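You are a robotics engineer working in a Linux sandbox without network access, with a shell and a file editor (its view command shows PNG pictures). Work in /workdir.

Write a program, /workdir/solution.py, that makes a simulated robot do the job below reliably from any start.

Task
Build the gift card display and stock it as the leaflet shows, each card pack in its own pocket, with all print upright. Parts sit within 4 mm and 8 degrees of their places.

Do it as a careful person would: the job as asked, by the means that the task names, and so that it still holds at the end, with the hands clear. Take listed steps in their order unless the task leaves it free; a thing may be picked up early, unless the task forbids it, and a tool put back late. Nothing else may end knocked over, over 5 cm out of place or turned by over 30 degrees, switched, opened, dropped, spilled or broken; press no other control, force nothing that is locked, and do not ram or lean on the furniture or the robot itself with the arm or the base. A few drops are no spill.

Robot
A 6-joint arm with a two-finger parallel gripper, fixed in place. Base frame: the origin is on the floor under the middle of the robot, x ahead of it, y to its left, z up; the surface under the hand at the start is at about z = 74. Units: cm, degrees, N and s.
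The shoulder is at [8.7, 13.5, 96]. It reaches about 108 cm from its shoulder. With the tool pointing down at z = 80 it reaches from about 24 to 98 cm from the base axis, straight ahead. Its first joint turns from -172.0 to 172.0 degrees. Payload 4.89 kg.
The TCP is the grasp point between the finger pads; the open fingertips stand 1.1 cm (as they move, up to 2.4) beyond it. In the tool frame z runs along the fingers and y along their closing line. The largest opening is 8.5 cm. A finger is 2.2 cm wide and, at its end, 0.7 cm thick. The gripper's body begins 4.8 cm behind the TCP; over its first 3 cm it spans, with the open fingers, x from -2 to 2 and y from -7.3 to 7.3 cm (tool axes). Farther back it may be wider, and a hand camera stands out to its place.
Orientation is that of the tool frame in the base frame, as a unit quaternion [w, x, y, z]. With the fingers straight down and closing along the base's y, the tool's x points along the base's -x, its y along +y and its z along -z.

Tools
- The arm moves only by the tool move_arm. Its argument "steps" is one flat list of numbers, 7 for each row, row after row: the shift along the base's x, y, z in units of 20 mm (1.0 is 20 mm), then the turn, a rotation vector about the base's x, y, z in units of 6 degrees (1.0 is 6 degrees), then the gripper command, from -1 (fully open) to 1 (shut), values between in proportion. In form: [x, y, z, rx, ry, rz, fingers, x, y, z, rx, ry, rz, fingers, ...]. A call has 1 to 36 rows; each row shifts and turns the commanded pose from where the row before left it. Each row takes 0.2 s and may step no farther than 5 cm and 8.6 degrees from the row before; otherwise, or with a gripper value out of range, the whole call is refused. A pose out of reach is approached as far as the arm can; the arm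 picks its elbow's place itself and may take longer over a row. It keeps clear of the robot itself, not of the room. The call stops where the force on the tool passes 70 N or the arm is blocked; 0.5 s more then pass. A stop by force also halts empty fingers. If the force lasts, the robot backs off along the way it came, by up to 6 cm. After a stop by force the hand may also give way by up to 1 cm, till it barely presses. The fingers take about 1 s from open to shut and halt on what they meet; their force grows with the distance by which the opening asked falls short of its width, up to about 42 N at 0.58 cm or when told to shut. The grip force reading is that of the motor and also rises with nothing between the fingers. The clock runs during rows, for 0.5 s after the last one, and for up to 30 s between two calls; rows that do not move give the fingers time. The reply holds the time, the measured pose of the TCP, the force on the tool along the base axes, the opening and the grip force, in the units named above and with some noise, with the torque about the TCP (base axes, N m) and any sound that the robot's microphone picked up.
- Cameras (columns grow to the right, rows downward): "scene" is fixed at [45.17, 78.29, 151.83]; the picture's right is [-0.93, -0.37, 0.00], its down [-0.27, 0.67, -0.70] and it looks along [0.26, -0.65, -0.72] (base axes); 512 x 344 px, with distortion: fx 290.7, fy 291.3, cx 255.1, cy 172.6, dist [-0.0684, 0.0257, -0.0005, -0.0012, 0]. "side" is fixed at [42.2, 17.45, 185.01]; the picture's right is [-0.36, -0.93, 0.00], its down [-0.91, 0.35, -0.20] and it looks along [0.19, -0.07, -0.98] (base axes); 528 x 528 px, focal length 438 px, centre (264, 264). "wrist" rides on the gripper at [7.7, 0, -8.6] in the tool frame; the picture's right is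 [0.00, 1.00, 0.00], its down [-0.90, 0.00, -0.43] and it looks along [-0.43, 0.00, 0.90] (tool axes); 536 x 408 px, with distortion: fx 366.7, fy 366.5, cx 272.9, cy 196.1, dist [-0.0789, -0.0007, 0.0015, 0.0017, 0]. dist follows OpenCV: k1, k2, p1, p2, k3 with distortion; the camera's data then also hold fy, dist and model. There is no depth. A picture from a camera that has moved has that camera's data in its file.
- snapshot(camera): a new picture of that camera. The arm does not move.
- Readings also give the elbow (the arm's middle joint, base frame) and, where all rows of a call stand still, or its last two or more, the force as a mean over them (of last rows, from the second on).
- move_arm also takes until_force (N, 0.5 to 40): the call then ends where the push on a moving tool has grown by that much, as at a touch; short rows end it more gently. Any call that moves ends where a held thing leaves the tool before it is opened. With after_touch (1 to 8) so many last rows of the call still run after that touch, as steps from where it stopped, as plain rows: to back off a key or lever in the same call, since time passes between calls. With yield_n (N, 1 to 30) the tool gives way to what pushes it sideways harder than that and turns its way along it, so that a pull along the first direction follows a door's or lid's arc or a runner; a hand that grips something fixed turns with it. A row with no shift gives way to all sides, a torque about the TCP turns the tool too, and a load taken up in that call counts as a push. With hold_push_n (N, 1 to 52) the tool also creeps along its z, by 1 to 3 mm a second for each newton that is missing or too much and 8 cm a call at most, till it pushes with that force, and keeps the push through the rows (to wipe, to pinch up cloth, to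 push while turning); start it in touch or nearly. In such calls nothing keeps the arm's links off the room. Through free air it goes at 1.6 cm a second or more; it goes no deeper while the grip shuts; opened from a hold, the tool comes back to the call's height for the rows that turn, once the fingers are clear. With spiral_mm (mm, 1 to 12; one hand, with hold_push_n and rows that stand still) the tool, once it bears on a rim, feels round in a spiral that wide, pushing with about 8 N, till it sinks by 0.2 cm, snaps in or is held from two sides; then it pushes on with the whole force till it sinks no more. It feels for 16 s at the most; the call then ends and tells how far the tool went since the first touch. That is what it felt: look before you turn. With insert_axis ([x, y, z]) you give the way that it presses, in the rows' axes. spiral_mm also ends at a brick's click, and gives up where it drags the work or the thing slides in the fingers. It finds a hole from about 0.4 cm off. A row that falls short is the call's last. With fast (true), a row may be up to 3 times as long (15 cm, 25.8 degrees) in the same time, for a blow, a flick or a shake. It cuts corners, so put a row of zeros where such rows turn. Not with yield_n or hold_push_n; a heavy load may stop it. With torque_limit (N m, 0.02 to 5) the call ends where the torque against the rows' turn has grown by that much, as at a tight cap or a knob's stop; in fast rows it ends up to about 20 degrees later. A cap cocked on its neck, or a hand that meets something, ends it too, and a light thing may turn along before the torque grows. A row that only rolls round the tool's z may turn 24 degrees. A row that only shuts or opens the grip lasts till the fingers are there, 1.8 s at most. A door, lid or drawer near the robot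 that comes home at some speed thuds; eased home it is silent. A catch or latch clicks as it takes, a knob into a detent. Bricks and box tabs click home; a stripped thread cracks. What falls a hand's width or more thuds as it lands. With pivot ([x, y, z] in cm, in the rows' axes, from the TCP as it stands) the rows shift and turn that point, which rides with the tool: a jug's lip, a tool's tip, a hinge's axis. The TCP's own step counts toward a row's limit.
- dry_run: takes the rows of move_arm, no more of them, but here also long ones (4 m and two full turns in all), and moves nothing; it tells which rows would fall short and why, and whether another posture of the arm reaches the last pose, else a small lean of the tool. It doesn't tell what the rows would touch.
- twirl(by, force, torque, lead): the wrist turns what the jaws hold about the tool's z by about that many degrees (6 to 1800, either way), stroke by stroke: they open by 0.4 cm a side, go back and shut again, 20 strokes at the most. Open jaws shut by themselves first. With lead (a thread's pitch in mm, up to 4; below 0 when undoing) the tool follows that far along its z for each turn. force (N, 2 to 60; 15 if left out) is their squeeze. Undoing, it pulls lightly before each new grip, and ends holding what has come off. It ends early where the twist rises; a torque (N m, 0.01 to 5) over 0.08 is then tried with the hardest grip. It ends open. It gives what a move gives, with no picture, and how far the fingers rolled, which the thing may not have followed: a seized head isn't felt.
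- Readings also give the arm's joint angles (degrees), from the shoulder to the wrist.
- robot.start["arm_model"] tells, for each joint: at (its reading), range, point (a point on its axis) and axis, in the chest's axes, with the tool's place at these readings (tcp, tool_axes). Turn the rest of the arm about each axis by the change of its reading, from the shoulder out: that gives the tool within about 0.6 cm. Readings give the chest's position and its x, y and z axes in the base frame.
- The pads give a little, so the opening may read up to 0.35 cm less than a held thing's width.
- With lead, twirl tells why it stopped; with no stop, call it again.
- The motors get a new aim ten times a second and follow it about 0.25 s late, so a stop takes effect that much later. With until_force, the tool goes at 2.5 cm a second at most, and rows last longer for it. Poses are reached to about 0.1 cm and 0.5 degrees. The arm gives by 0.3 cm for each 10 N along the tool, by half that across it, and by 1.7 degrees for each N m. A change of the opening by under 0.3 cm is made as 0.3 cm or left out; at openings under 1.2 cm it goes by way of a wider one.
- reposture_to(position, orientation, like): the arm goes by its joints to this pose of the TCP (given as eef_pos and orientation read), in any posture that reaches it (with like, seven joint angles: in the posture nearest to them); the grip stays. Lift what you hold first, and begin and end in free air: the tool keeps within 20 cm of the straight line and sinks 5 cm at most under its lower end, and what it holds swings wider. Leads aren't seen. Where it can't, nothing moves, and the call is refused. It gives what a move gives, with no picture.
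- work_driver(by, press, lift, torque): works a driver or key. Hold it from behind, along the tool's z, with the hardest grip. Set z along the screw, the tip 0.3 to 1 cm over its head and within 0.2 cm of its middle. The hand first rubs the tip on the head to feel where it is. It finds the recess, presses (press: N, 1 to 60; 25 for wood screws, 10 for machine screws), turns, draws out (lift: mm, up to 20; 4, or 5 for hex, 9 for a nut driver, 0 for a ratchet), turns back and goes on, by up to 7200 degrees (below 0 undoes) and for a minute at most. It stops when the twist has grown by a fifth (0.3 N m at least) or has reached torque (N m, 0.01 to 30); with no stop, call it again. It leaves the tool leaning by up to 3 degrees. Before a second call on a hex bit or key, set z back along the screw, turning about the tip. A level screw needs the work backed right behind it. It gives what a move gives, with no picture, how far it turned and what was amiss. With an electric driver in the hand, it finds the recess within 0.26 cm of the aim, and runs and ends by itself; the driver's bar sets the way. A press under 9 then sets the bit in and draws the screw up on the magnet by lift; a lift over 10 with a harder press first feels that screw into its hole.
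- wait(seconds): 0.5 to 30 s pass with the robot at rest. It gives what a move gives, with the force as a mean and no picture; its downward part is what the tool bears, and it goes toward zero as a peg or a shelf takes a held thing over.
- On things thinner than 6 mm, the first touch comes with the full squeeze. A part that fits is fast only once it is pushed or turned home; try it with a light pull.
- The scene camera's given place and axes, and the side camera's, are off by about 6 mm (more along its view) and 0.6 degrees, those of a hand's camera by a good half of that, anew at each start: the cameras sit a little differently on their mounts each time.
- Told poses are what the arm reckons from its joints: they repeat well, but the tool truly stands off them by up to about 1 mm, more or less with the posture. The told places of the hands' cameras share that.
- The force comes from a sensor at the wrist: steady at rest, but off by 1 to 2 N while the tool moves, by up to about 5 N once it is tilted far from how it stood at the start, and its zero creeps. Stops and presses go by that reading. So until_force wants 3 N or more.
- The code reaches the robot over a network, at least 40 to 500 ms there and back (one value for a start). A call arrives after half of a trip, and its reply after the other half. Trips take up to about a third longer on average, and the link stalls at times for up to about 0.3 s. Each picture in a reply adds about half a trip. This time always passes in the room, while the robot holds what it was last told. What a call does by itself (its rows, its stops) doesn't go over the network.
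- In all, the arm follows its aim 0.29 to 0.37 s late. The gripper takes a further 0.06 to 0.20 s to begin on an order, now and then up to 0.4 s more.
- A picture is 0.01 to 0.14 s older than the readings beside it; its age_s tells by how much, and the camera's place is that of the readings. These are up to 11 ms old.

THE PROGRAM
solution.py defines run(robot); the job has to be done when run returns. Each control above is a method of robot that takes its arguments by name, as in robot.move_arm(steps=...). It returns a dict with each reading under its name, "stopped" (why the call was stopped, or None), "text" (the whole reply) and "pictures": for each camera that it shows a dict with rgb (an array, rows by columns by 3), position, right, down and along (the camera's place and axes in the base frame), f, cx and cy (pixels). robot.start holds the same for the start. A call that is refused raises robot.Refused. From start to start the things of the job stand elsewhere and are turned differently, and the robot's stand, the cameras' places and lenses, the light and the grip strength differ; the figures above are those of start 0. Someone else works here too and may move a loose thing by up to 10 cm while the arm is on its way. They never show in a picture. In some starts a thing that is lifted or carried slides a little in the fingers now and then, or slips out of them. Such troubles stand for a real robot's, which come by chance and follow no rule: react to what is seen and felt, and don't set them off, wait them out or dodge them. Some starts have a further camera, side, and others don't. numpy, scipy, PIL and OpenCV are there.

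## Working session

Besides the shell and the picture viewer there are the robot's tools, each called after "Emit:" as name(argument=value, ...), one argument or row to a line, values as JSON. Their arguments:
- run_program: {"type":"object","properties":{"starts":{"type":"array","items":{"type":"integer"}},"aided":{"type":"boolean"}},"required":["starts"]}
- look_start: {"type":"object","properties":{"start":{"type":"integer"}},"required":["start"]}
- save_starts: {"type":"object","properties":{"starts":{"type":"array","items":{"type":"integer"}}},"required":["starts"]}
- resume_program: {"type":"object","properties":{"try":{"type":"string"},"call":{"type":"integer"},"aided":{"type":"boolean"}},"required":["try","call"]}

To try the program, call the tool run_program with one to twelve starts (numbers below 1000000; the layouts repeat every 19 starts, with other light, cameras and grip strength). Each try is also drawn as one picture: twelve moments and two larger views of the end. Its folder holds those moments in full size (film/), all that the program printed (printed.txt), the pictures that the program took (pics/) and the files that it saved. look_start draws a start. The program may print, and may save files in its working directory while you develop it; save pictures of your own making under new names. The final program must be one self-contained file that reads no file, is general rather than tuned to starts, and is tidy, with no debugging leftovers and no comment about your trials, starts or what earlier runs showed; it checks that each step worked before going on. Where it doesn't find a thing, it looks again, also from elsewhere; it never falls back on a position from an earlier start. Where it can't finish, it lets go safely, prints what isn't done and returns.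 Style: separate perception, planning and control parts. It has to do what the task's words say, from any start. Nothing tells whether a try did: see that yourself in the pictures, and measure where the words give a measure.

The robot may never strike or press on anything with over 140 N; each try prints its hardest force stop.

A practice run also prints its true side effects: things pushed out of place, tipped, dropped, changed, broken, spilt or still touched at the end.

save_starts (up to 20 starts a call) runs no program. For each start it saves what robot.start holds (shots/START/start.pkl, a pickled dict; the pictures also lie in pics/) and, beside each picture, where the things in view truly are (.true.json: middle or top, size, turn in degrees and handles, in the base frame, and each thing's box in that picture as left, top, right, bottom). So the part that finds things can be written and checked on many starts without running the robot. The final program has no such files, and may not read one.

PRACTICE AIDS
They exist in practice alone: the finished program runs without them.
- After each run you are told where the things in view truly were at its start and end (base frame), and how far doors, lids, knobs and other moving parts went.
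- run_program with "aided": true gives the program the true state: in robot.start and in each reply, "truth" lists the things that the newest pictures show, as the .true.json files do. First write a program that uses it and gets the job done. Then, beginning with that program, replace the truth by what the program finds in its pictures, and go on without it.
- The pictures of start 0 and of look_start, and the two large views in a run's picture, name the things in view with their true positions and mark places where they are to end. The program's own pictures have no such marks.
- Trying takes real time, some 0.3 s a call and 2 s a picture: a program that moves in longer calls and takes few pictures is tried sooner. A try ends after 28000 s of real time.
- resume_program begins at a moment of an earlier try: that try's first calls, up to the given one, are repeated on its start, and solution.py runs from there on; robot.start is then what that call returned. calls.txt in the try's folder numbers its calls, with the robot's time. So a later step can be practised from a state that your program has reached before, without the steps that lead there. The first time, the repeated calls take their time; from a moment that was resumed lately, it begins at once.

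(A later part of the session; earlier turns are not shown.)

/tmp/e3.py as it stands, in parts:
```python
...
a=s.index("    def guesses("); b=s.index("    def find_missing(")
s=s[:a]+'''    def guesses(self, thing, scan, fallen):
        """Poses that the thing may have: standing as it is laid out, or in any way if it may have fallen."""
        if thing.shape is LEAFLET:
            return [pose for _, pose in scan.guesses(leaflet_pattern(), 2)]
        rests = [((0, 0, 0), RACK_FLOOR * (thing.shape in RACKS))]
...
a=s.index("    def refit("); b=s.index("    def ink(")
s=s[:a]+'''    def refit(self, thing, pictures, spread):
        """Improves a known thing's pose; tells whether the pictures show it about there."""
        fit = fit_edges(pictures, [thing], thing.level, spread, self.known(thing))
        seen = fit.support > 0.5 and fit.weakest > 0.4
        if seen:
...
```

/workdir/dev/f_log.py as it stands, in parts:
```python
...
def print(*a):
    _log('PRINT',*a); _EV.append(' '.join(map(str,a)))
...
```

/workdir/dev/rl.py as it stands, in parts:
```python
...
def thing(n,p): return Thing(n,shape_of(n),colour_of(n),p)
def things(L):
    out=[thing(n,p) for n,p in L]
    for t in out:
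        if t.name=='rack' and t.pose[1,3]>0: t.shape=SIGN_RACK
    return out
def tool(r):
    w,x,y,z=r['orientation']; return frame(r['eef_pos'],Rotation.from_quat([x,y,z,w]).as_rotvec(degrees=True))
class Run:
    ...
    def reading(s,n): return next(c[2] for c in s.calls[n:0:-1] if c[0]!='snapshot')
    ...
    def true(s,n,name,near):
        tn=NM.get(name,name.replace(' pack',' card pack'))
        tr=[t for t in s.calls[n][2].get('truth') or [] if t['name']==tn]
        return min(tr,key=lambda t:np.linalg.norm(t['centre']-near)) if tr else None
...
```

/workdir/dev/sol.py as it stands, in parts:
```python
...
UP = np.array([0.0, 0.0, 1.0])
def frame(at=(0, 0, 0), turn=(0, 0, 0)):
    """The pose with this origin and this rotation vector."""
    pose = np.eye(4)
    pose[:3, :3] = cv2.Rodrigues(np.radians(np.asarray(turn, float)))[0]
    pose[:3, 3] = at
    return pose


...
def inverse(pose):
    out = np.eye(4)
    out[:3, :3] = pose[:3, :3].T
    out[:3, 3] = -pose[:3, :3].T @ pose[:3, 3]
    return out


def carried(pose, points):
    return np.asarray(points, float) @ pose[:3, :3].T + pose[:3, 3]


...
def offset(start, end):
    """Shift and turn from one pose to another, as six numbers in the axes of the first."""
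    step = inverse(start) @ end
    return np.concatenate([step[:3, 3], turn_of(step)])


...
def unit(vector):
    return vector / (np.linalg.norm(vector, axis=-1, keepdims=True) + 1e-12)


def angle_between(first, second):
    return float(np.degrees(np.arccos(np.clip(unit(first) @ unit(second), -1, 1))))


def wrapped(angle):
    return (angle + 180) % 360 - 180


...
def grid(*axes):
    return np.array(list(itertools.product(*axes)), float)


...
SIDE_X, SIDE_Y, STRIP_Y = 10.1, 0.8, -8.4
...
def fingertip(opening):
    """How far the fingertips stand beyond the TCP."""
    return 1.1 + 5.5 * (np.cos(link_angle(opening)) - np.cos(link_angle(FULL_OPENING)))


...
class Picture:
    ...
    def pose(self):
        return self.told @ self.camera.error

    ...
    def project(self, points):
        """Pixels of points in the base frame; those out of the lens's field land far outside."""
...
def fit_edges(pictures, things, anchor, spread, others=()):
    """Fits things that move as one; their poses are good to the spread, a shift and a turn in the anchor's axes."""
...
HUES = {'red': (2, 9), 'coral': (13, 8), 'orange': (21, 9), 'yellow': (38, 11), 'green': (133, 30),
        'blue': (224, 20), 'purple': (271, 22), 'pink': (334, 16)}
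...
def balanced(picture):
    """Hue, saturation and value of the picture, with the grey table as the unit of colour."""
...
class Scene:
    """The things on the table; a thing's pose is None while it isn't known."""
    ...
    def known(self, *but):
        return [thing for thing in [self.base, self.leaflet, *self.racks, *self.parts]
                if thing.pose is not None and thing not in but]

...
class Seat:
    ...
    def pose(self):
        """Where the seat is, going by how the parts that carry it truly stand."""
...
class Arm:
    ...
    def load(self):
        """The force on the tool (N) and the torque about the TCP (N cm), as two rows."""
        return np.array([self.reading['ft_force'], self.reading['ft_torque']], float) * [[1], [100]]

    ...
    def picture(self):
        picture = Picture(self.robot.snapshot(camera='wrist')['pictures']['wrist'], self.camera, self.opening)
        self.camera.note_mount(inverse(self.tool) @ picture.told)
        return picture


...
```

View /workdir/view/a.png

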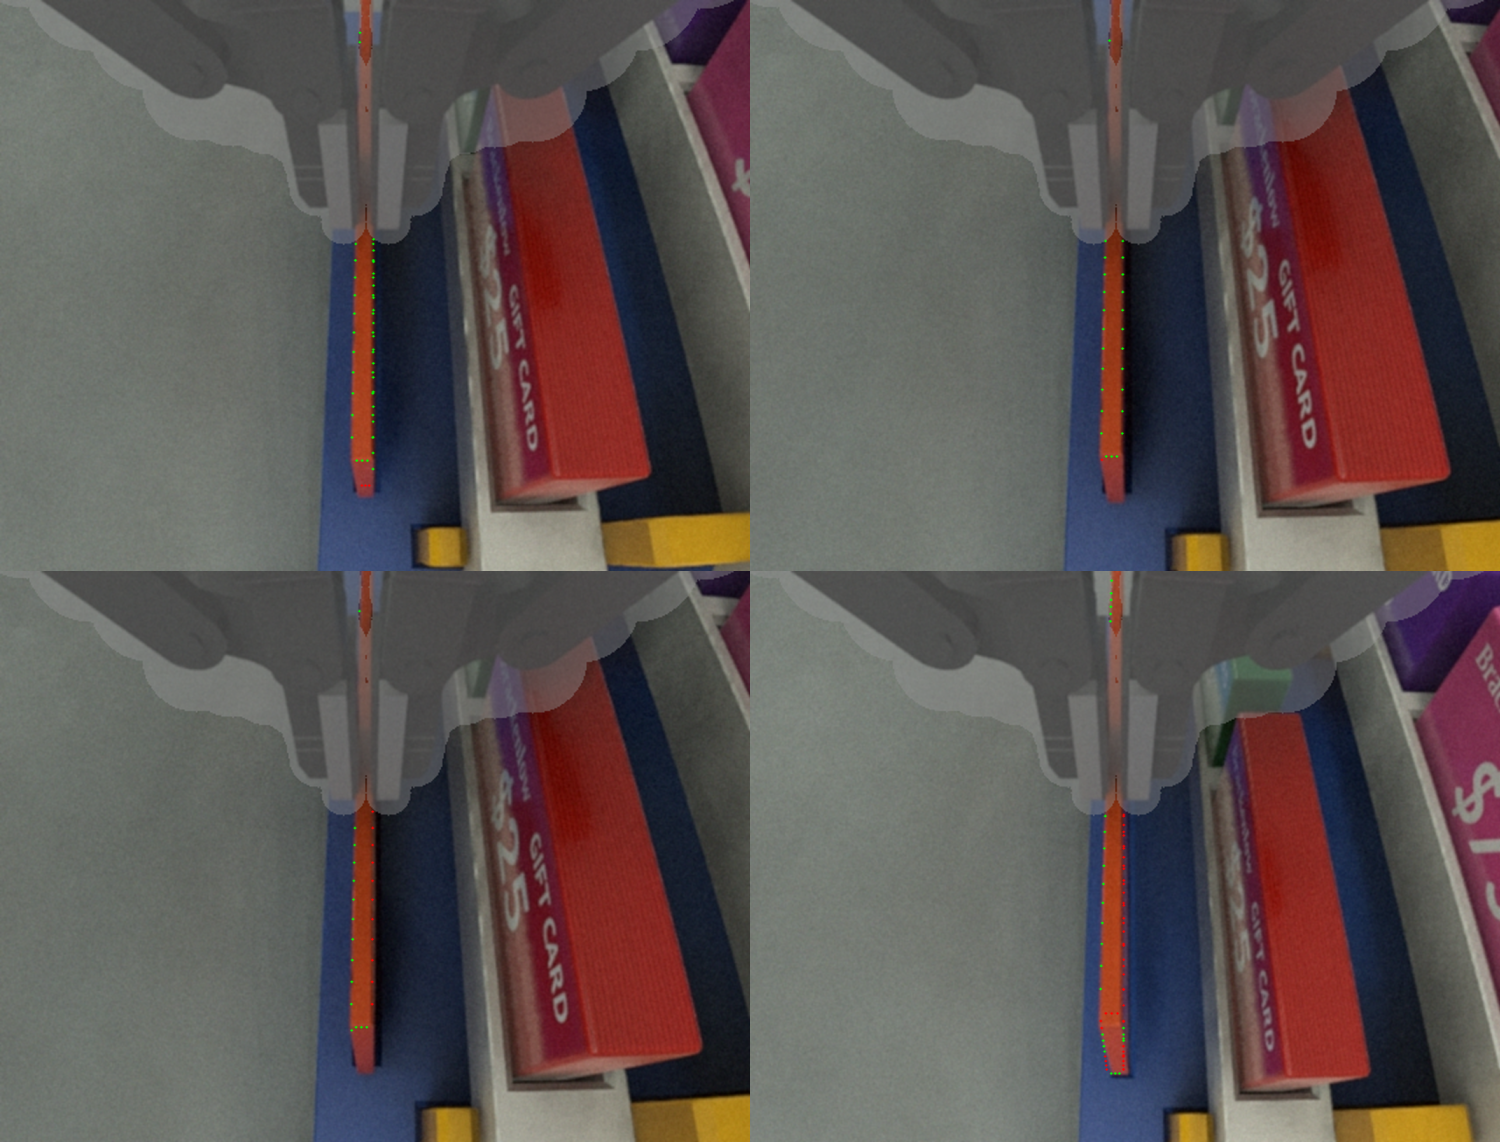

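```bash
cd /workdir/dev; sed -n '/def draw/,/^def /p' lib.py | head -40; cat > t30.py <<'E'
from rl import *
ims=[]
R=Run(sys.argv[1])
for n in map(int,sys.argv[2:]):
    pic=R.pic(n); f=next(f for f in R.fits if f[0]==n and f[1] in('hold','refit'))
    th=thing(f[2],f[3]); S=6
    im=cv2.resize(pic.rgb,None,fx=S,fy=S,interpolation=cv2.INTER_CUBIC)
    im=np.clip(im*1.5,0,255).astype(np.uint8)
    c=carried(th.pose,grid((-8.5,8.5),(-.2,.2),(0,4.6))); px=pic.project(c)
    near=np.linalg.norm(c-pic.pose[:3,3],axis=1).argmin()
    for p in px: cv2.circle(im,tuple(int((v+.5)*S) for v in p),3,(0,255,0),-1)
    b=next(p for nm,p in f[4] if nm=='base')
    for p in pic.project(carried(b,grid((-8.7,8.7),(STRIP_Y-.37,STRIP_Y+.37),[2.6]))): cv2.circle(im,tuple(int((v+.5)*S) for v in p),3,(255,255,0),-1)
    x,y=(px[near]*S).astype(int); x=int(272*S)
    im=np.pad(im,((400,400),(0,0),(0,0)))
    ims.append(im[y+400-330:y+400+170,x-150:x+150])
Image.fromarray(np.hstack(ims)).save('/workdir/view/a.png')
E
OMP_NUM_THREADS=1 python t30.py 019_start109 357 359 365 377 416 422
```

```text
def draw(pic,things,others=(),sc=2,flip=True):
    im=np.clip(pic.rgb[...,::-1]*(0.6+0.4*pic.free()[...,None])+60*(1-pic.free()[...,None]),0,255).astype(np.uint8)
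    im=cv2.resize(im,None,fx=sc,fy=sc,interpolation=cv2.INTER_CUBIC)
    for th in things:
        s=EdgeSight(pic,th,[o for o in others if o is not th],4,th.pose)
        if not len(s.pixels): continue
        m,c=s.nearest_edges(1.5)
        for p,mm,cc,w in zip(s.pixels,m,c,s.weights):
            col=(0,255,0) if abs(mm)<1 and cc>2.5 else (0,0,255)
            if w<0.1: col=(255,128,0)
            cv2.circle(im,tuple(int(round(v)) for v in ((p+0.5)*sc-0.5)*8),10,col,-1,cv2.LINE_AA,3)
    return np.ascontiguousarray(im[::-1,::-1]) if flip else im
def tile(ims,n=2,path='/workdir/view/a.png'):
```

View /workdir/view/a.png

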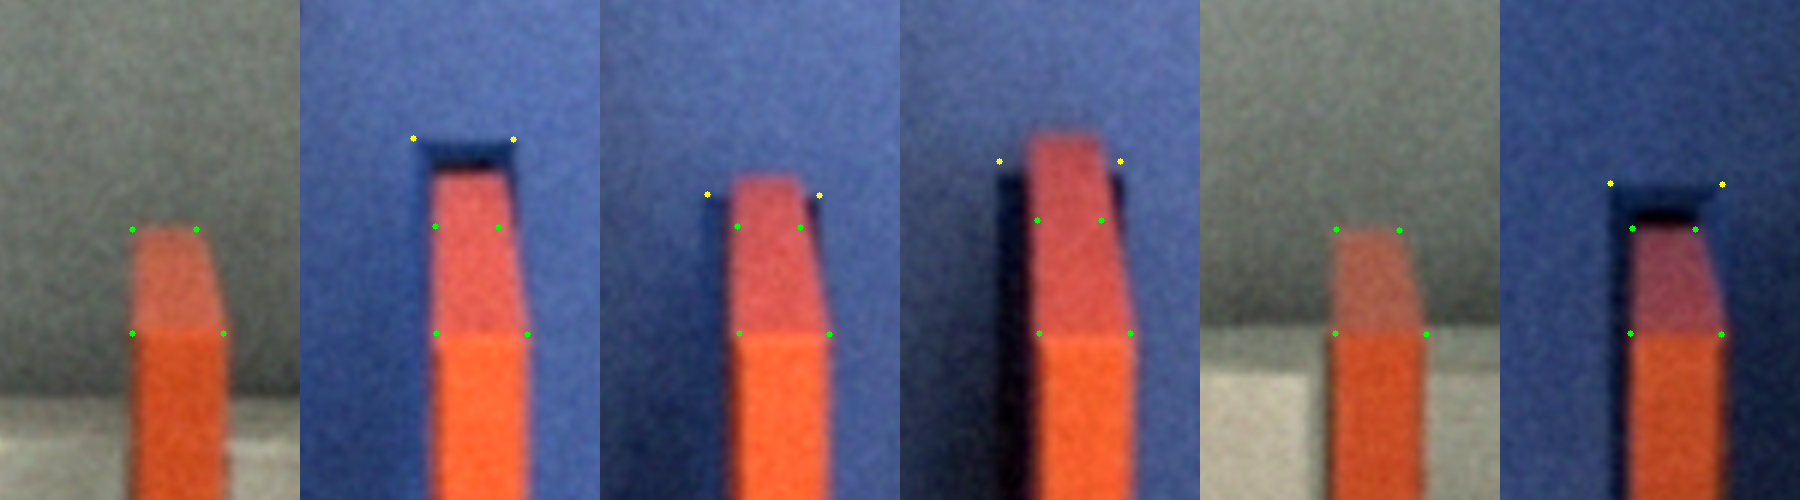

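```bash
cd /workdir/dev; ls ../runs | sed 's/_start.*//' | uniq -c | tr '\n' ';'; cat > s7.py <<'E'
from rl import *
import collections
cnt=collections.Counter()
for pat in sys.argv[1:]:
  for d in sorted(glob.glob(f'/workdir/runs/{pat}*')):
    if not os.path.exists(d+'/rec.pkl'): continue
    R=Run(os.path.basename(d)); last=None
    for f in R.fits:
        n,kind,name,pose=f[:4]
        if kind!='hold' or pose is None: continue
        th=thing(name,pose); t=R.true(n,name,th.middle)
        if t is None or abs(pose[2,2])<0.9: continue
        ext=t['foot_top_z'][1]-t['foot_top_z'][0]-th.shape.size[2]
        mine=np.ptp(carried(pose,grid(*zip(th.shape.low,th.shape.high)))[:,2])-th.shape.size[2]
        cnt[name.split()[-1]]+=1
        L=th.shape.size[0]
        if abs(ext-mine)/L>0.025 or ext/L>0.04: print(d[-11:],n,name,f'true pivot {np.degrees(ext/L):.1f} mine {np.degrees(mine/L):.1f}',np.round((t['centre']-th.middle)@pose[:3,:3],2), R.reading(n)['ft_force'][2])
print(cnt)
E
OMP_NUM_THREADS=1 python s7.py 013 014 015 016 017 018 | cut -c1-120 | tail -70
```

```text
      1 002;      1 003;      1 004;      4 005;     12 006;      2 007;      4 008;     12 009;     12 010;     10 011;      4 012;      1 013;      1 014;      1 015;     10 016;      1 017;      6 018;     10 019;016_start59 69 side true pivot 5.9 mine 6.2 [-0.01  0.02 -0.18] 1.9
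016_start59 71 side true pivot 5.9 mine 6.1 [-0.1   0.03 -0.15] -0.7
016_start59 349 strip true pivot 0.3 mine 3.9 [-0.17 -0.09  0.02] -0.4
016_start59 355 strip true pivot 3.7 mine 0.1 [-0.1  -0.06  0.04] -0.4
016_start59 358 strip true pivot 3.7 mine 0.1 [-0.12 -0.06  0.02] -0.4
016_start59 387 strip true pivot 6.4 mine 5.5 [ 0.08  0.06 -0.14] -1.0
016_start61 73 side true pivot 4.1 mine 3.8 [ 0.03  0.15 -0.04] 3.5
016_start61 75 side true pivot 3.7 mine 3.7 [0.03 0.15 0.01] -2.1
016_start61 88 side true pivot 7.0 mine 7.1 [ 0.09  0.1  -0.03] 23.0
016_start61 90 side true pivot 6.3 mine 6.1 [0.06 0.19 0.  ] -2.0
016_start61 110 side true pivot 7.0 mine 7.0 [ 0.11  0.16 -0.08] 2.6
016_start61 134 side true pivot 7.0 mine 7.0 [ 0.02  0.18 -0.09] -1.5
016_start61 257 orange pack true pivot 0.0 mine 1.5 [-0.02 -0.08 -0.02] 4.7
016_start61 319 purple pack true pivot 16.0 mine 16.4 [ 0.   -0.15  0.09] -0.2
016_start65 337 header true pivot 0.2 mine 2.1 [-0.12 -0.02  0.84] -0.6
016_start65 339 header true pivot 2.0 mine 0.0 [-0.04  0.03  0.82] -1.2
016_start65 342 header true pivot 2.0 mine 0.1 [-0.04  0.02  0.76] 0.0
016_start66 165 orange pack true pivot 0.0 mine 1.6 [-0.08 -0.1  -0.11] 6.2
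016_start73 376 red pack true pivot 3.3 mine 0.3 [ 0.06  0.08 -0.29] -1.4
016_start73 378 red pack true pivot 3.3 mine 0.3 [ 0.08  0.07 -0.27] -2.1
Counter({'pack': 266, 'shelf': 201, 'side': 160, 'strip': 65, 'header': 58})
```

```bash
cd /workdir/dev; cat > hs.py <<'E'
"""chains of in-hand pictures, with the flags that the program used"""
from rl import *
def chains(R):
    out=[]; cur=None; prevn=0
    for f in R.fits:
        n,kind,name=f[:3]
        if kind!='hold': continue
        opened=any(R.calls[k][0]!='snapshot' and abs(R.calls[k][2]['width']-R.reading(n)['width'])>0.5 for k in range(prevn+1,n))
        if cur is None or opened or cur[0][0][2]!=name: cur=[]; out.append(cur)
        c=R.calls[n-1]; uf=c[1].get('until_force') if c[0]!='snapshot' else None
        pressed=bool(cur) and uf in(6,15,12) and (bool(c[2]['stopped']) or c[2]['ft_force'][2]>4.5)
        after=bool(cur) and cur[-1][1] and not pressed and uf is None
        cur.append((f,pressed,after)); prevn=n
    return out
def truth(R,f):
    n,name=f[0],f[2]; th=thing(name,f[3]); t=R.true(n,name,th.middle)
    if t is None or np.linalg.norm(t['centre']-th.middle)>3: return None
    return np.array(t['centre']),np.degrees((t['foot_top_z'][1]-t['foot_top_z'][0]-th.shape.size[2])/th.shape.size[0])
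if __name__=='__main__':
  for pat in sys.argv[1:]:
    for d in sorted(glob.glob(f'/workdir/runs/{pat}*')):
        if not os.path.exists(d+'/rec.pkl'): continue
        R=Run(os.path.basename(d))
        for ch in chains(R):
            prev=None
            for f,pressed,after in ch:
                t=truth(R,f)
                if t is None or abs(f[3][2,2])<0.9: prev=None; continue
                T=tool(R.reading(f[0])); c=carried(inverse(T),t[0])
                if prev is not None and not pressed and not after and np.linalg.norm((c-prev[0])[[0,2]])>0.2:
                    print(d[-11:],f[0],f[2][-6:],'c',np.round(prev[0][[0,2]],1),'d',np.round((c-prev[0])[[0,2]],2),f'tilt {prev[1]:.1f}->{t[1]:.1f} tool {angle_between(T[:3,2],-UP):.0f}','err',np.round(((t[0]-thing(f[2],f[3]).middle)@f[3][:3,:3])[[0,2]],2))
                prev=c,t[1]
E
OMP_NUM_THREADS=1 python hs.py 009 010 011 012 013 014 015 016 017 018 | cut -c1-130
```

```text
Traceback (most recent call last):
  File "/workdir/dev/hs.py", line 23, in <module>
    R=Run(os.path.basename(d))
  File "/workdir/dev/rl.py", line 26, in __init__
    if s.fits: s.cam.error,s.cam.mount,s.cam.calibrated=s.fits[-1][5],s.fits[-1][6],True
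                                                        ~~~~~~~~~~^^^
IndexError: tuple index out of range
```

```bash
cd /workdir/dev; OMP_NUM_THREADS=1 python hs.py 010 011 012 013 014 015 016 017 018 2>&1 | cut -c1-130
```

```text
Traceback (most recent call last):
  File "/workdir/dev/hs.py", line 23, in <module>
    R=Run(os.path.basename(d))
  File "/workdir/dev/rl.py", line 26, in __init__
    if s.fits: s.cam.error,s.cam.mount,s.cam.calibrated=s.fits[-1][5],s.fits[-1][6],True
                                                        ~~~~~~~~~~^^^
IndexError: tuple index out of range
```

```bash
cd /workdir/dev; for r in 011 012 013 014 015 016 017 018; do OMP_NUM_THREADS=1 python hs.py $r 2>&1 | grep -v -E "^ |Traceback" | cut -c1-130; done
```

```text
011_start40 37 side c [1.7 3. ] d [0.01 0.65] tilt 0.0->1.5 tool 0 err [ 0.04 -0.05]
011_start43 37 side c [1.7 2.9] d [0.03 0.74] tilt 0.0->1.5 tool 0 err [ 0.1  -0.17]
011_start43 86 side c [1.6 4.8] d [0.03 0.39] tilt 0.0->0.4 tool 0 err [-0.02 -0.06]
011_start43 167 shelf c [-0.   2.1] d [0.02 0.51] tilt 0.0->0.0 tool 0 err [ 0.01 -0.16]
011_start43 342 header c [-5.2  4.7] d [0.18 0.26] tilt 0.2->2.2 tool 0 err [ 0.22 -0.28]
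011_start44 370 strip c [-2.   3.9] d [0.18 0.24] tilt 0.0->3.4 tool 0 err [-0.18 -0.3 ]
011_start48 120 shelf c [0.  2.2] d [-0.06  0.28] tilt 0.0->0.5 tool 1 err [-0.09 -0.13]
011_start50 187 e pack c [0.1 3.5] d [-0.02  0.64] tilt 0.0->-0.0 tool 0 err [-0.09 -0.11]
011_start50 362 strip c [-1.9  3.9] d [0.07 0.19] tilt -0.0->2.0 tool 0 err [-0.11 -0.32]
011_start52 322 k pack c [0.1 3.7] d [-0.08  0.49] tilt -0.0->0.0 tool 0 err [-0.05 -0.12]
012_start40 486 k pack c [0.  3.6] d [-0.02  0.4 ] tilt 0.0->0.7 tool 1 err [ 0.04 -0.26]
012_start40 499 k pack c [-0.1  4. ] d [-0.15 -0.13] tilt 4.7->4.0 tool 4 err [-0.03  0.01]
012_start40 790 k pack c [0.1 3.5] d [-0.03  0.37] tilt 0.0->0.7 tool 0 err [ 0.04 -0.35]
012_start40 1086 k pack c [0.  3.6] d [0.05 0.72] tilt -0.0->0.7 tool 1 err [-0.03 -0.12]
012_start40 1267 n pack c [0.1 3.5] d [0.01 0.53] tilt 0.0->-0.0 tool 0 err [ 0.05 -0.02]
012_start52 559 k pack c [0.3 3.7] d [0.08 0.27] tilt 11.3->9.3 tool 30 err [ 0.19 -0.16]
016_start59 69 side c [-3.2  0.2] d [ 0.28 -0.23] tilt 0.0->5.9 tool 0 err [-0.01 -0.18]
016_start61 110 side c [1.4 1.7] d [0.07 0.23] tilt 0.0->7.0 tool 36 err [ 0.11 -0.08]
016_start61 170 shelf c [0.  2.1] d [-0.06  0.42] tilt 0.0->0.5 tool 0 err [-0.05 -0.12]
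016_start63 60 side c [1.7 3.1] d [-0.19 -0.1 ] tilt -0.0->0.4 tool 0 err [ 0.06 -0.07]
016_start63 151 e pack c [-0.   3.5] d [ 0.22 -0.05] tilt 0.0->0.0 tool 1 err [-0.12 -0.07]
016_start63 246 n pack c [-0.9  5.1] d [ 0.08 -0.2 ] tilt 0.0->0.0 tool 45 err [-0.27  0.04]
016_start68 270 n pack c [0.1 3.5] d [-0.08  0.67] tilt 0.0->-0.0 tool 0 err [-0.05 -0.05]
018_start86 152 shelf c [-0.1  2.1] d [-0.01  0.42] tilt 0.0->0.3 tool 0 err [-0.11 -0.19]
```

```bash
cd /workdir/dev; cat lib.py | head -12; cat > mkhold.py <<'E'
from hs import *
out=[]
rng=np.random.default_rng(0)
for pat in '011 012 013 014 015 016 017 018 019_start109'.split():
    for d in sorted(glob.glob(f'/workdir/runs/{pat}*')):
        if not os.path.exists(d+'/rec.pkl'): continue
        try: R=Run(os.path.basename(d))
        except Exception: continue
        for ch in chains(R):
            if len(ch)<2 or ch[0][0][7] is None: continue
            tr=[truth(R,f) if f[3] is not None else None for f,_,_ in ch]
            cs=[carried(inverse(tool(R.reading(f[0]))),t[0]) for (f,_,_),t in zip(ch,tr) if t is not None]
            moved=len(cs)>1 and np.ptp(cs,axis=0)[[0,2]].max()>0.2
            name=ch[0][0][2]; pr=any(p for _,p,_ in ch)
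            if not(moved or name in('strip','header') or (name=='side' and rng.random()<0.5) or rng.random()<0.12): continue
            if '019' in d and name!='strip': continue
            steps=[]
            for (f,p,a),t in zip(ch,tr):
                try: pic=R.pic(f[0])
                except AssertionError: break
                steps.append(dict(n=f[0],pic=pic,pressed=p,after=a,truth=t,others=f[4],was=f[7],F=R.reading(f[0])['ft_force'],T=R.reading(f[0])['ft_torque']))
                pic.slopes=None
            if steps: out.append((os.path.basename(d),name,steps))
pickle.dump(out,open('hold.pkl','wb')); print(len(out),sum(len(c[2]) for c in out))
E
OMP_NUM_THREADS=1 python mkhold.py; ls -la hold.pkl; free -g | head -2
```

```text
import glob,sys,types,pickle,numpy as np,cv2
src=''.join(open(f).read() for f in sorted(glob.glob('/workdir/dev/src/*.py')))
open('/workdir/dev/sol.py','w').write(src)
from sol import *
import sol
np.set_printoptions(precision=3,suppress=True,linewidth=170)
def from_truth(t):
    return frame((t['centre'][0],t['centre'][1],t['foot_top_z'][0]),(0,0,t['yaw']))
def draw(pic,things,others=(),sc=2,flip=True):
    im=np.clip(pic.rgb[...,::-1]*(0.6+0.4*pic.free()[...,None])+60*(1-pic.free()[...,None]),0,255).astype(np.uint8)
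    im=cv2.resize(im,None,fx=sc,fy=sc,interpolation=cv2.INTER_CUBIC)
    for th in things:
150 796
-rw-r--r-- 1 agent agent 525065075 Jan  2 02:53 hold.pkl
               total        used        free      shared  buff/cache   available
Mem:               3           0           2           0           1           3
```

```bash
cd /workdir/dev; cat > evhold.py <<'E'
from rl import *
import time,importlib,multiprocessing as mp
D=pickle.load(open('hold.pkl','rb'))
var=sys.argv[1]; only=sys.argv[2:] 
fn=Scene.hold_in if var=='src' else getattr(importlib.import_module('hv'),var)
def chain(i):
    run,name,steps=D[i]; sc=Scene(); part=thing(name,steps[0]['was']); hold=None; out=[]
    for k,s in enumerate(steps):
        p=s['pic']; smooth=cv2.GaussianBlur(p.rgb.astype(np.float32),(0,0),0.6)
        p.slopes=[cv2.Scharr(smooth,cv2.CV_32F,*o).astype(np.int16) for o in((1,0),(0,1))]
        oth=things(s['others']); sc.known=lambda *a:oth
        if hold is not None: part.pose=p.tool@hold
        t0=time.process_time()
        kw=dict(fresh=k==0,pressed=s['pressed'] or s['after']) if var in('src','old') and 'eased' not in fn.__code__.co_varnames else dict(fresh=k==0,pressed=s['pressed'],eased=s['after'])
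        seen=fn(sc,p,part,**kw); hold=inverse(p.tool)@part.pose; p.slopes=None; p.cache={}
        tilt=np.degrees(np.arcsin(part.pose[2,0]))
        e=None
        if s['truth'] is not None and abs(part.pose[2,2])>0.9:
            ext=np.ptp(carried(part.pose,grid(*zip(part.shape.low,part.shape.high)))[:,2])-part.shape.size[2]
            d=(s['truth'][0]-part.middle)@part.pose[:3,:3]; e=(d[0],d[2],np.degrees(ext/part.shape.size[0])-s['truth'][1])
        out.append((run,name,s['n'],'F' if k==0 else 'P' if s['pressed'] else 'A' if s['after'] else '-',seen,e,tilt,time.process_time()-t0))
    return out
idx=[i for i in range(len(D)) if not only or any(o in D[i][0]+D[i][1] for o in only)]
with mp.Pool(2) as P: res=P.map(chain,idx,1)
pickle.dump(res,open(f'evh_{var}.pkl','wb'))
import collections; st=collections.defaultdict(list)
for ch in res:
    bad=[r for r in ch if r[5] and (abs(r[5][0])>0.3 or abs(r[5][1])>0.45 or abs(r[5][2])>1.6)]
    for r in ch:
        if r[5]: st[r[1].split()[-1]].append(r[5])
    if bad: print(ch[0][0],ch[0][1][-6:],' '.join(f"{r[2]}{r[3]}({r[5][0]:.1f},{r[5][1]:.1f},{r[5][2]:.0f})" for r in bad[:5]),len(bad))
    if '019' in ch[0][0]: print(ch[0][0],[f'{r[2]}{r[3]} {r[6]:.1f}' for r in ch])
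for k,v in st.items(): print(k,len(v),'rms',np.sqrt(np.mean(np.square(v),0)))
print('time',np.mean([r[7] for ch in res for r in ch]),'unseen',sum(not r[4] for ch in res for r in ch))
E
time OMP_NUM_THREADS=1 python evhold.py src
```

```text
011_start43 header 342-(0.2,-0.3,-2) 344-(0.2,-0.3,-2) 2
011_start44 strip 370-(-0.3,0.0,-3) 370-(-0.3,0.0,-3) 372-(-0.3,0.6,3) 375-(-0.3,0.6,3) 4
011_start50 strip 362-(-0.0,0.2,-2) 364-(0.0,0.2,-2) 371-(0.0,0.2,-2) 3
012_start40 k pack 499-(0.1,0.1,-4) 504A(0.0,-0.1,-4) 507-(0.1,-0.1,-5) 514P(0.0,-0.0,-5) 516A(0.0,-0.0,-6) 16
012_start40 k pack 630-(0.1,0.0,-2) 637P(-0.0,-0.1,-5) 639A(-0.0,-0.1,-5) 642-(-0.0,-0.0,-5) 646P(0.1,0.1,-13) 6
012_start40 k pack 700P(-0.1,0.0,-4) 702A(-0.1,0.0,-5) 708-(-0.1,0.0,-4) 711P(0.1,0.3,-9) 713A(0.2,0.3,-8) 19
012_start40 k pack 796-(0.1,-0.2,-2) 799P(-0.0,0.1,-4) 801A(-0.0,0.0,-5) 803-(-0.1,0.1,-3) 806P(0.0,0.0,-6) 20
012_start40 k pack 895-(0.1,-0.1,-2) 1
012_start40 k pack 1022P(0.1,-0.1,-2) 1052P(0.0,-0.0,-2) 2
012_start40 k pack 1111A(-0.0,-0.7,0) 1113-(-0.1,-0.7,-1) 1116P(0.3,-0.9,-8) 1118A(0.4,-0.8,-9) 1120-(0.3,-0.9,-9) 6
012_start40 strip 1536-(-0.0,0.6,-2) 1542-(-0.1,0.6,1) 1546-(0.0,0.9,1) 3
012_start52 k pack 511-(-0.0,-0.3,2) 1
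016_start59 side 69-(-0.3,0.2,-6) 71-(-0.4,0.2,-6) 73-(-0.3,0.3,6) 76-(-0.3,0.3,6) 4
016_start61 side 73-(0.0,0.1,-3) 75-(0.0,0.2,-3) 77-(0.1,0.2,3) 82-(0.1,0.2,2) 84-(0.1,0.2,2) 12
016_start70 strip 386-(-0.1,0.6,-0) 1
016_start73 d pack 376-(0.1,-0.3,-3) 378-(0.1,-0.3,-3) 2
019_start109 ['357F 0.1', '359- -0.1', '365- -0.1', '369P 0.6', '373P 0.4', '377P 0.3', '381P 8.4', '383A -8.8', '387- -0.3', '390- -0.2', '395P 7.0']
019_start109 ['416F 0.0', '418- -0.0', '422- -0.1', '425- -0.1']
side 189 rms [0.071 0.197 1.653]
shelf 47 rms [0.088 0.184 0.17 ]
pack 274 rms [0.159 0.167 3.811]
header 114 rms [0.085 0.106 0.302]
strip 115 rms [0.072 0.191 0.704]
time 0.2980120656595479 unseen 18
real	2m4.747s
user	3m58.605s
sys	0m1.207s
```

```bash
cd /workdir/dev; cat > hv.py <<'E'
from lib import *
import os
DBG=os.environ.get('DBG')
def padframe(picture):
    pads = picture.tool @ frame((0, 0, fingertip(picture.opening) - 0.8))
    ahead = unit(np.cross(pads[:3, 1], UP))
    pads[:3, 0], pads[:3, 2] = ahead, np.cross(ahead, pads[:3, 1])
    return pads
def v1(self, picture, part, fresh=False, pressed=False, eased=False):
    pads=padframe(picture)
    across, lean = (0.15, 0.6) if fresh else (0.02, 0.08)
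    still = 0.08 if fresh else 0.02, across, 0.06, lean, 0.2, lean
    slid, pivoted = (0.08, across, 0.3, lean, 0.2, lean), (0.08, across, 0.3, lean, 2.0, lean)
    slides, best = np.arange(0, 2.2, 0.3), (0.0, None)
    lever = carried(inverse(pads), part.middle)[0]
    straight = [(slide, 0, slid if slide else still) for slide in slides]
    if pressed: aslant = list(itertools.product(slides, np.arange(-16, 17, 4), [pivoted]))
    elif eased: aslant = list(itertools.product([0], (-3,0,3), [pivoted]))
    else: aslant = list(itertools.product(slides[:3], np.sign(lever)*np.array([2,5,8]), [pivoted])) if abs(lever)>1 else []
    rows=[]
    for cases, enough in ((straight, np.inf), (aslant, np.inf if not pressed else 1.15)):
        for slide, pivot, spread in cases if best[0] < enough else ():
            trial = replace(part, pose=pads @ frame((0, 0, -slide), (0, pivot, 0)) @ inverse(pads) @ part.pose)
            fit = fit_edges([picture], [trial], pads, spread, self.known(part))
            doubt = 0.06 * slide + 0.003 * abs(pivot) + {still: 0, slid: 0.07, pivoted: 0.12}[spread]
            merit = fit.merit - doubt * np.clip(30 / (fit.expected + 1), 1, 2)
            mv=offset(np.eye(4),inverse(pads)@fit.motion@trial.pose@inverse(part.pose)@pads)
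            rows.append((merit,{still:'still',slid:'slid',pivoted:'piv'}[spread],fit.support,fit.weakest,fit.expected,mv[[0,2,4]]))
            if fit.support > 0.6 and merit > best[0]:
                best = merit, fit.motion @ trial.pose
    if DBG and not fresh:
        b=[max((r for r in rows if r[1]==k),key=lambda r:r[0],default=None) for k in('still','slid','piv')]
        if b[2] and b[2][0]>b[0][0]-0.03: print(part.name,'P' if pressed else 'A' if eased else '-',' | '.join(f'{r[0]:.2f} s{r[2]:.2f} w{r[3]:.2f} e{r[4]:.0f} {np.round(r[5],1)}' for r in b if r))
    if best[1] is not None:
        part.pose = best[1]
    return best[1] is not None
E
time DBG=1 OMP_NUM_THREADS=1 python evhold.py v1 strip header side | sed -E 's/ +/ /g; s/\[ /[/g' | cut -c1-170
```

```text
strip - 0.76 s0.58 w0.36 e47 [-0. 0. -0.] | 0.76 s0.55 w0.59 e46 [-0. -0.2 0. ] | 0.78 s0.64 w0.53 e49 [-0. 0.2 -1. ]
strip P 0.88 s0.63 w0.52 e45 [0. -0. 0.] | 0.75 s0.55 w0.59 e45 [-0. -0.5 -0. ] | 0.93 s0.71 w0.70 e46 [-0. -0.2 4.7]
side - 0.73 s0.65 w0.15 e82 [0. -0. -0.] | 1.10 s0.86 w0.66 e80 [-0. -0.6 0. ] | 1.19 s0.91 w0.84 e80 [-0. -0.7 -1.5]
side P 1.06 s0.72 w0.68 e80 [0. 0. 0.] | 0.97 s0.72 w0.68 e80 [0. -0. 0.] | 1.05 s0.78 w0.78 e82 [0. -0. 0.9]
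strip - 0.80 s0.75 w0.10 e33 [0. 0. 0.] | 0.92 s0.77 w0.53 e35 [-0.1 -0.5 0. ] | 1.28 s0.93 w0.95 e38 [-0. 0.1 2. ]
header - 1.01 s0.72 w0.58 e34 [-0. -0. 0.] | 0.93 s0.79 w0.49 e35 [-0. -0.6 0. ] | 1.16 s0.87 w0.90 e37 [0.1 -0.6 0.7]
header - 1.13 s0.81 w0.65 e38 [-0. -0. -0.] | 1.19 s0.86 w0.89 e37 [0.1 -0.5 -0. ] | 1.19 s0.88 w0.91 e38 [0.1 -0.3 -0.3]
strip - 0.83 s0.66 w0.34 e36 [0. -0. 0.] | 0.89 s0.75 w0.53 e37 [-0. -0.8 0. ] | 1.08 s0.80 w0.81 e39 [0. -0.1 1.6]
strip - 1.03 s0.69 w0.68 e39 [0. -0. -0.] | 1.06 s0.77 w0.79 e39 [0. -0.5 -0. ] | 1.01 s0.76 w0.78 e48 [-0. -0.3 2.1]
side P 0.82 s0.67 w0.30 e67 [-0. -0. 0.] | 0.89 s0.73 w0.51 e67 [0. -0.1 0. ] | 1.15 s0.90 w0.74 e71 [0. 0.1 2.9]
header - 1.12 s0.76 w0.72 e26 [-0. 0. 0.] | 0.97 s0.75 w0.62 e36 [-0. -0.2 0. ] | 1.14 s0.84 w0.86 e37 [-0. -0.1 0.4]
header - 0.98 s0.65 w0.65 e19 [-0. -0. 0.] | 0.88 s0.70 w0.62 e19 [0. -0.3 0. ] | 1.06 s0.84 w0.88 e21 [0.1 -0.6 0.5]
header - 1.15 s0.76 w0.78 e21 [0. -0. -0.] | 1.10 s0.80 w0.82 e22 [0.1 -0.3 -0.1] | 1.13 s0.86 w0.90 e20 [0. -0.1 -0.2]
strip - 0.84 s0.57 w0.53 e39 [-0. 0. 0.] | 0.72 s0.56 w0.52 e40 [0. -0.5 0. ] | 0.96 s0.73 w0.73 e48 [-0.1 0. 3.7]
strip - 1.13 s0.87 w0.53 e48 [-0. -0. -0.] | 1.05 s0.87 w0.53 e49 [0. -0.2 0. ] | 1.11 s0.82 w0.83 e59 [-0. -0.1 2. ]
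side - 0.92 s0.71 w0.42 e61 [-0. 0. -0.] | 0.95 s0.74 w0.58 e61 [-0. -0.2 -0. ] | 1.16 s0.86 w0.86 e60 [-0. 0. -2.6]
side - 0.86 s0.65 w0.42 e66 [0. 0. -0.] | 1.00 s0.74 w0.69 e68 [0. -0.2 -0. ] | 1.13 s0.85 w0.83 e80 [-0.1 0.1 -6.6]
side - 0.64 s0.53 w0.23 e71 [0. 0. -0.] | 0.84 s0.69 w0.51 e75 [0. -0.6 0. ] | 1.04 s0.79 w0.77 e82 [-0.1 0. -6.6]
side - 1.09 s0.85 w0.48 e89 [-0. 0. 0.] | 1.20 s0.92 w0.74 e88 [-0. 0.1 0. ] | 1.14 s0.92 w0.73 e86 [-0.1 0.1 -0.3]
strip - 0.83 s0.77 w0.11 e34 [0. 0. 0.] | 0.99 s0.84 w0.47 e34 [0.1 -0.1 0. ] | 1.24 s0.94 w0.86 e49 [-0. 0. 3.6]
strip P 0.88 s0.80 w0.14 e45 [-0. 0. 0.] | 0.84 s0.83 w0.24 e36 [-0. -0.4 0. ] | 1.28 s0.94 w0.92 e47 [0. 0.1 2. ]
strip - 1.03 s0.80 w0.46 e50 [0. -0. 0.] | 1.23 s0.87 w0.89 e51 [0. -0.3 0. ] | 1.15 s0.86 w0.88 e51 [0. -0.3 0.2]
strip P 0.60 s0.55 w0.11 e46 [0. -0. -0.] | 0.54 s0.58 w0.11 e47 [-0. -0.3 -0. ] | 0.93 s0.81 w0.53 e27 [0. -0. -9.]
side - 0.79 s0.70 w0.18 e86 [-0. -0. 0.] | 1.05 s0.85 w0.56 e89 [-0.1 -0.6 0. ] | 1.20 s0.92 w0.84 e92 [-0.1 -0.7 -1.1]
side - 0.82 s0.74 w0.17 e84 [0. 0. -0.] | 1.15 s0.89 w0.70 e85 [-0. -0.4 0. ] | 1.08 s0.88 w0.68 e86 [0. -0.4 -0.4]
header - 0.69 s0.64 w0.11 e25 [0. -0. 0.] | 0.56 s0.60 w0.11 e25 [0. -0.3 0. ] | 1.24 s0.90 w0.94 e34 [0. 0.1 2.6]
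header P 1.09 s0.82 w0.54 e34 [-0. -0. -0.] | 1.00 s0.81 w0.54 e34 [0. -0.1 0. ] | 1.26 s0.91 w0.94 e36 [0. 0. 0.7]
strip - 0.58 s0.53 w0.10 e27 [0. -0. 0.] | 0.89 s0.73 w0.53 e28 [0.1 -0.5 0. ] | 1.05 s0.81 w0.82 e29 [0. -0.6 3.5]
strip - 1.18 s0.78 w0.81 e23 [0. 0. -0.] | 0.99 s0.74 w0.76 e25 [0.1 -0.5 -0. ] | 1.17 s0.86 w0.88 e36 [0. 0. 1.7]
side P 0.82 s0.67 w0.31 e75 [-0. -0. 0.] | 0.72 s0.65 w0.33 e79 [0. -0.1 0. ] | 1.21 s0.93 w0.83 e82 [0. 0.1 4.7]
side P 0.86 s0.73 w0.28 e80 [-0. 0. 0.] | 0.95 s0.77 w0.53 e82 [0.1 -0.1 0. ] | 1.16 s0.91 w0.76 e82 [0. 0. 2.9]
header - 0.81 s0.56 w0.50 e31 [0. -0. 0.] | 0.84 s0.63 w0.60 e29 [0. -0.2 0. ] | 0.81 s0.65 w0.61 e30 [0. -0.2 0.1]
side P 0.56 s0.45 w0.23 e99 [-0. 0. -0.] | 0.47 s0.44 w0.23 e100 [0. 0. -0.] | 1.19 s0.89 w0.90 e110 [0.1 -0.1 -7.8]
side - 0.96 s0.69 w0.54 e75 [-0. -0. -0.] | 0.87 s0.69 w0.52 e78 [0.1 -0.2 -0. ] | 0.95 s0.73 w0.69 e75 [0. -0.1 1.3]
strip - 0.97 s0.80 w0.33 e38 [0. 0. 0.] | 0.83 s0.79 w0.24 e39 [0. -0.2 0. ] | 1.01 s0.80 w0.74 e47 [-0. -0.5 8.2]
strip - 0.80 s0.62 w0.37 e40 [-0. -0. -0.] | 0.97 s0.70 w0.72 e35 [0. -0.2 -0. ] | 0.86 s0.66 w0.68 e36 [0. -0.3 1.5]
header - 1.26 s0.83 w0.85 e35 [-0. 0. 0.] | 1.11 s0.79 w0.80 e35 [0. -0.2 0.1] | 1.23 s0.89 w0.92 e35 [-0. 0.1 -0. ]
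header - 1.30 s0.86 w0.89 e31 [-0. 0. 0.] | 1.12 s0.80 w0.82 e31 [0. -0.1 0.1] | 1.27 s0.92 w0.95 e32 [-0. 0.2 -0. ]
header - 0.83 s0.57 w0.53 e42 [-0. -0. -0.] | 0.74 s0.56 w0.53 e43 [0. -0.2 0. ] | 0.82 s0.65 w0.63 e48 [-0. -0.3 1.1]
header - 0.88 s0.63 w0.51 e48 [-0. 0. 0.] | 0.78 s0.62 w0.50 e48 [0. -0.1 0. ] | 0.87 s0.67 w0.66 e51 [-0.1 -0.2 2.1]
header - 0.88 s0.64 w0.49 e48 [-0. 0. 0.] | 0.78 s0.61 w0.55 e43 [-0. -0.6 0. ] | 0.91 s0.69 w0.69 e47 [-0. -0. 0.6]
strip - 1.24 s0.86 w0.75 e29 [-0. 0. 0.] | 1.05 s0.83 w0.63 e28 [0. -0.2 0. ] | 1.28 s0.93 w0.95 e37 [-0. -0.1 3.5]
011_start44 strip 370-(-0.2,0.9,0) 372-(-0.2,0.9,0) 375-(-0.1,0.9,0) 3
011_start52 header 402-(-0.1,0.7,1) 404-(-0.2,1.1,1) 407-(-0.2,1.1,0) 3
012_start40 strip 1542-(-0.0,0.5,0) 1546-(0.1,0.5,0) 2
012_start55 header 702-(-0.0,0.6,0) 707-(-0.0,0.6,-0) 711-(0.0,0.6,-0) 3
016_start59 side 69-(-0.3,0.2,-6) 71-(-0.4,0.2,-6) 73-(-0.3,0.3,6) 76-(-0.3,0.3,6) 4
016_start59 strip 349-(-0.2,0.0,4) 355-(-0.1,0.0,-4) 358-(-0.1,0.0,-4) 3
016_start59 strip 387F(0.2,0.1,3) 389-(0.4,1.4,11) 391-(0.4,1.3,10) 395-(0.3,1.6,10) 4
016_start65 header 342-(-0.1,0.4,-2) 1
016_start70 strip 386-(-0.1,0.6,-0) 1
016_start73 strip 431-(-0.2,-0.1,3) 433-(-0.2,-0.1,3) 436-(-0.2,-0.1,3) 3
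019_start109 ['357F 0.1', '359- 3.5', '365- 3.4', '369P 4.2', '373P 5.9', '377P 5.8', '381P 5.8', '383A 5.6', '387- 14.1', '390- 14.2', '395P 5.0']
019_start109 ['416F 0.0', '418- -0.0', '422- -0.1', '425- -0.1']
side 189 rms [0.068 0.121 0.887]
header 114 rms [0.085 0.219 0.287]
strip 115 rms [0.095 0.307 1.881]
time 0.37374705949333326 unseen 3
real	1m30.688s
user	2m48.804s
sys	0m1.758s
```

```bash
cd /workdir/dev; cat >> hv.py <<'E'
import copy
P=dict(kv.split('=') for kv in os.environ.get('P','').split(',') if kv)
def par(k,d): return float(P.get(k,d))
def only(picture,colour):
    if colour=='white' or par('mask',1)==0: return picture
    hue,sat,_=np.moveaxis(balanced(picture),2,0)
    near=cv2.dilate(((np.abs(wrapped(hue-HUES[colour][0]))<par('hue',45))&(sat>par('sat',0.2))).astype(np.uint8),np.ones((int(par('dil',5)),)*2))
    out=copy.copy(picture); out.slopes=[s*near[...,None] for s in picture.slopes]
    return out
def balance(shape):
    v=np.prod(shape.boxes[:,1]-shape.boxes[:,0],axis=1); return v@shape.boxes.mean(1)/v.sum()
def v2(self, picture, part, fresh=False, pressed=False, eased=False):
    pads=padframe(picture); picture=only(picture,part.colour)
    across, lean = (0.15, 0.6) if fresh else (0.02, 0.08)
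    still = 0.08 if fresh else 0.02, across, 0.06, lean, 0.2, lean
    slid, pivoted = (0.08, across, 0.3, lean, 0.2, lean), (par('px',0.05), across, par('pz',0.15), lean, 2.0, lean)
    lever = carried(inverse(pads)@part.pose, balance(part.shape))[0]
    slides, best = np.arange(0, 2.2, 0.3), (0.0, None)
    if abs(lever)>1.2 and not fresh:
        cases=[(0,0,still)]+[(0.1,np.sign(lever)*p,pivoted) for p in (1.5,4,7)]
    else: cases = [(slide, 0, slid if slide else still) for slide in slides]
    if eased: cases.append((0,0,pivoted))
    wide = list(itertools.product(slides[:int(par('ns',8))], np.arange(-16, 17, 4), [pivoted]))
    rows=[]
    for cases, enough in ((cases, np.inf), (wide, par('en',1.15) if pressed else par('en2',0.5))):
        for slide, pivot, spread in cases if best[0] < enough else ():
            trial = replace(part, pose=pads @ frame((0, 0, -slide), (0, pivot, 0)) @ inverse(pads) @ part.pose)
            fit = fit_edges([picture], [trial], pads, spread, self.known(part))
            doubt = par('ds',0.06) * slide + par('dp',0.003) * abs(pivot) + {still: 0, slid: 0.07, pivoted: par('d0',0.12)}[spread]
            merit = fit.merit - doubt * np.clip(30 / (fit.expected + 1), 1, 2)
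            mv=offset(np.eye(4),inverse(pads)@fit.motion@trial.pose@inverse(part.pose)@pads)
            rows.append((merit,{still:'still',slid:'slid',pivoted:'piv'}[spread],fit.support,fit.weakest,fit.expected,mv[[0,2,4]]))
            if fit.support > par('ms',0.6) and merit > best[0]:
                best = merit, fit.motion @ trial.pose
    if DBG:
        b=[max((r for r in rows if r[1]==k),key=lambda r:r[0],default=None) for k in('still','slid','piv')]
        print(part.name,'F' if fresh else 'P' if pressed else 'A' if eased else '-',f'{lever:.1f}',' | '.join(f'{r[0]:.2f} s{r[2]:.2f} w{r[3]:.2f} e{r[4]:.0f} {np.round(r[5],1)}' for r in b if r))
    if best[1] is not None:
        part.pose = best[1]
    return best[1] is not None
E
for p in mask=1 mask=0; do echo == $p; P=$p OMP_NUM_THREADS=1 python evhold.py v2 strip header side | sed -E 's/ +/ /g; s/\[ /[/g' | cut -c1-170; done
```

```text
== mask=1
016_start59 side 69-(-0.3,0.2,-6) 71-(-0.4,0.3,-6) 73-(-0.3,0.3,6) 76-(-0.3,0.3,6) 4
016_start61 side 73-(0.0,0.1,-3) 75-(0.0,0.2,-3) 77-(0.1,0.2,3) 82-(0.1,0.2,2) 84-(-0.0,0.1,2) 12
016_start65 header 342-(-0.1,0.4,-2) 1
019_start109 ['357F 0.1', '359- 3.5', '365- 3.5', '369P 4.2', '373P 6.2', '377P 6.1', '381P 6.1', '383A 6.2', '387- 14.8', '390- 3.4', '395P 3.3']
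019_start109 ['416F 0.0', '418- -0.0', '422- -0.1', '425- -0.1']
side 189 rms [0.068 0.194 1.61 ]
header 114 rms [0.088 0.107 0.314]
strip 115 rms [0.056 0.117 0.349]
time 0.20305588523333348 unseen 3
== mask=0
011_start44 strip 372-(0.1,0.0,3) 375-(0.1,0.0,3) 2
016_start59 side 69-(-0.3,0.2,-6) 71-(-0.4,0.2,-6) 73-(-0.3,0.3,6) 76-(-0.3,0.3,6) 4
016_start59 strip 349-(-0.1,0.2,4) 355-(-0.1,0.2,-3) 358-(-0.1,0.2,-3) 3
016_start61 side 73-(0.0,0.1,-3) 75-(0.0,0.2,-3) 77-(0.1,0.2,3) 82-(0.1,0.2,2) 84-(0.1,0.2,2) 12
016_start65 header 342-(-0.1,0.4,-2) 1
016_start73 strip 431-(-0.2,-0.1,3) 433-(-0.2,-0.1,3) 436-(-0.2,-0.0,3) 3
019_start109 ['357F 0.1', '359- 3.6', '365- 3.5', '369P 4.2', '373P 6.2', '377P 6.1', '381P 6.1', '383A 6.2', '387- 14.8', '390- 3.5', '395P 2.7']
019_start109 ['416F 0.0', '418- -0.0', '422- -0.1', '425- -0.1']
side 189 rms [0.07 0.195 1.638]
header 114 rms [0.085 0.09 0.278]
strip 115 rms [0.062 0.113 0.848]
time 0.18423302378888884 unseen 2
```

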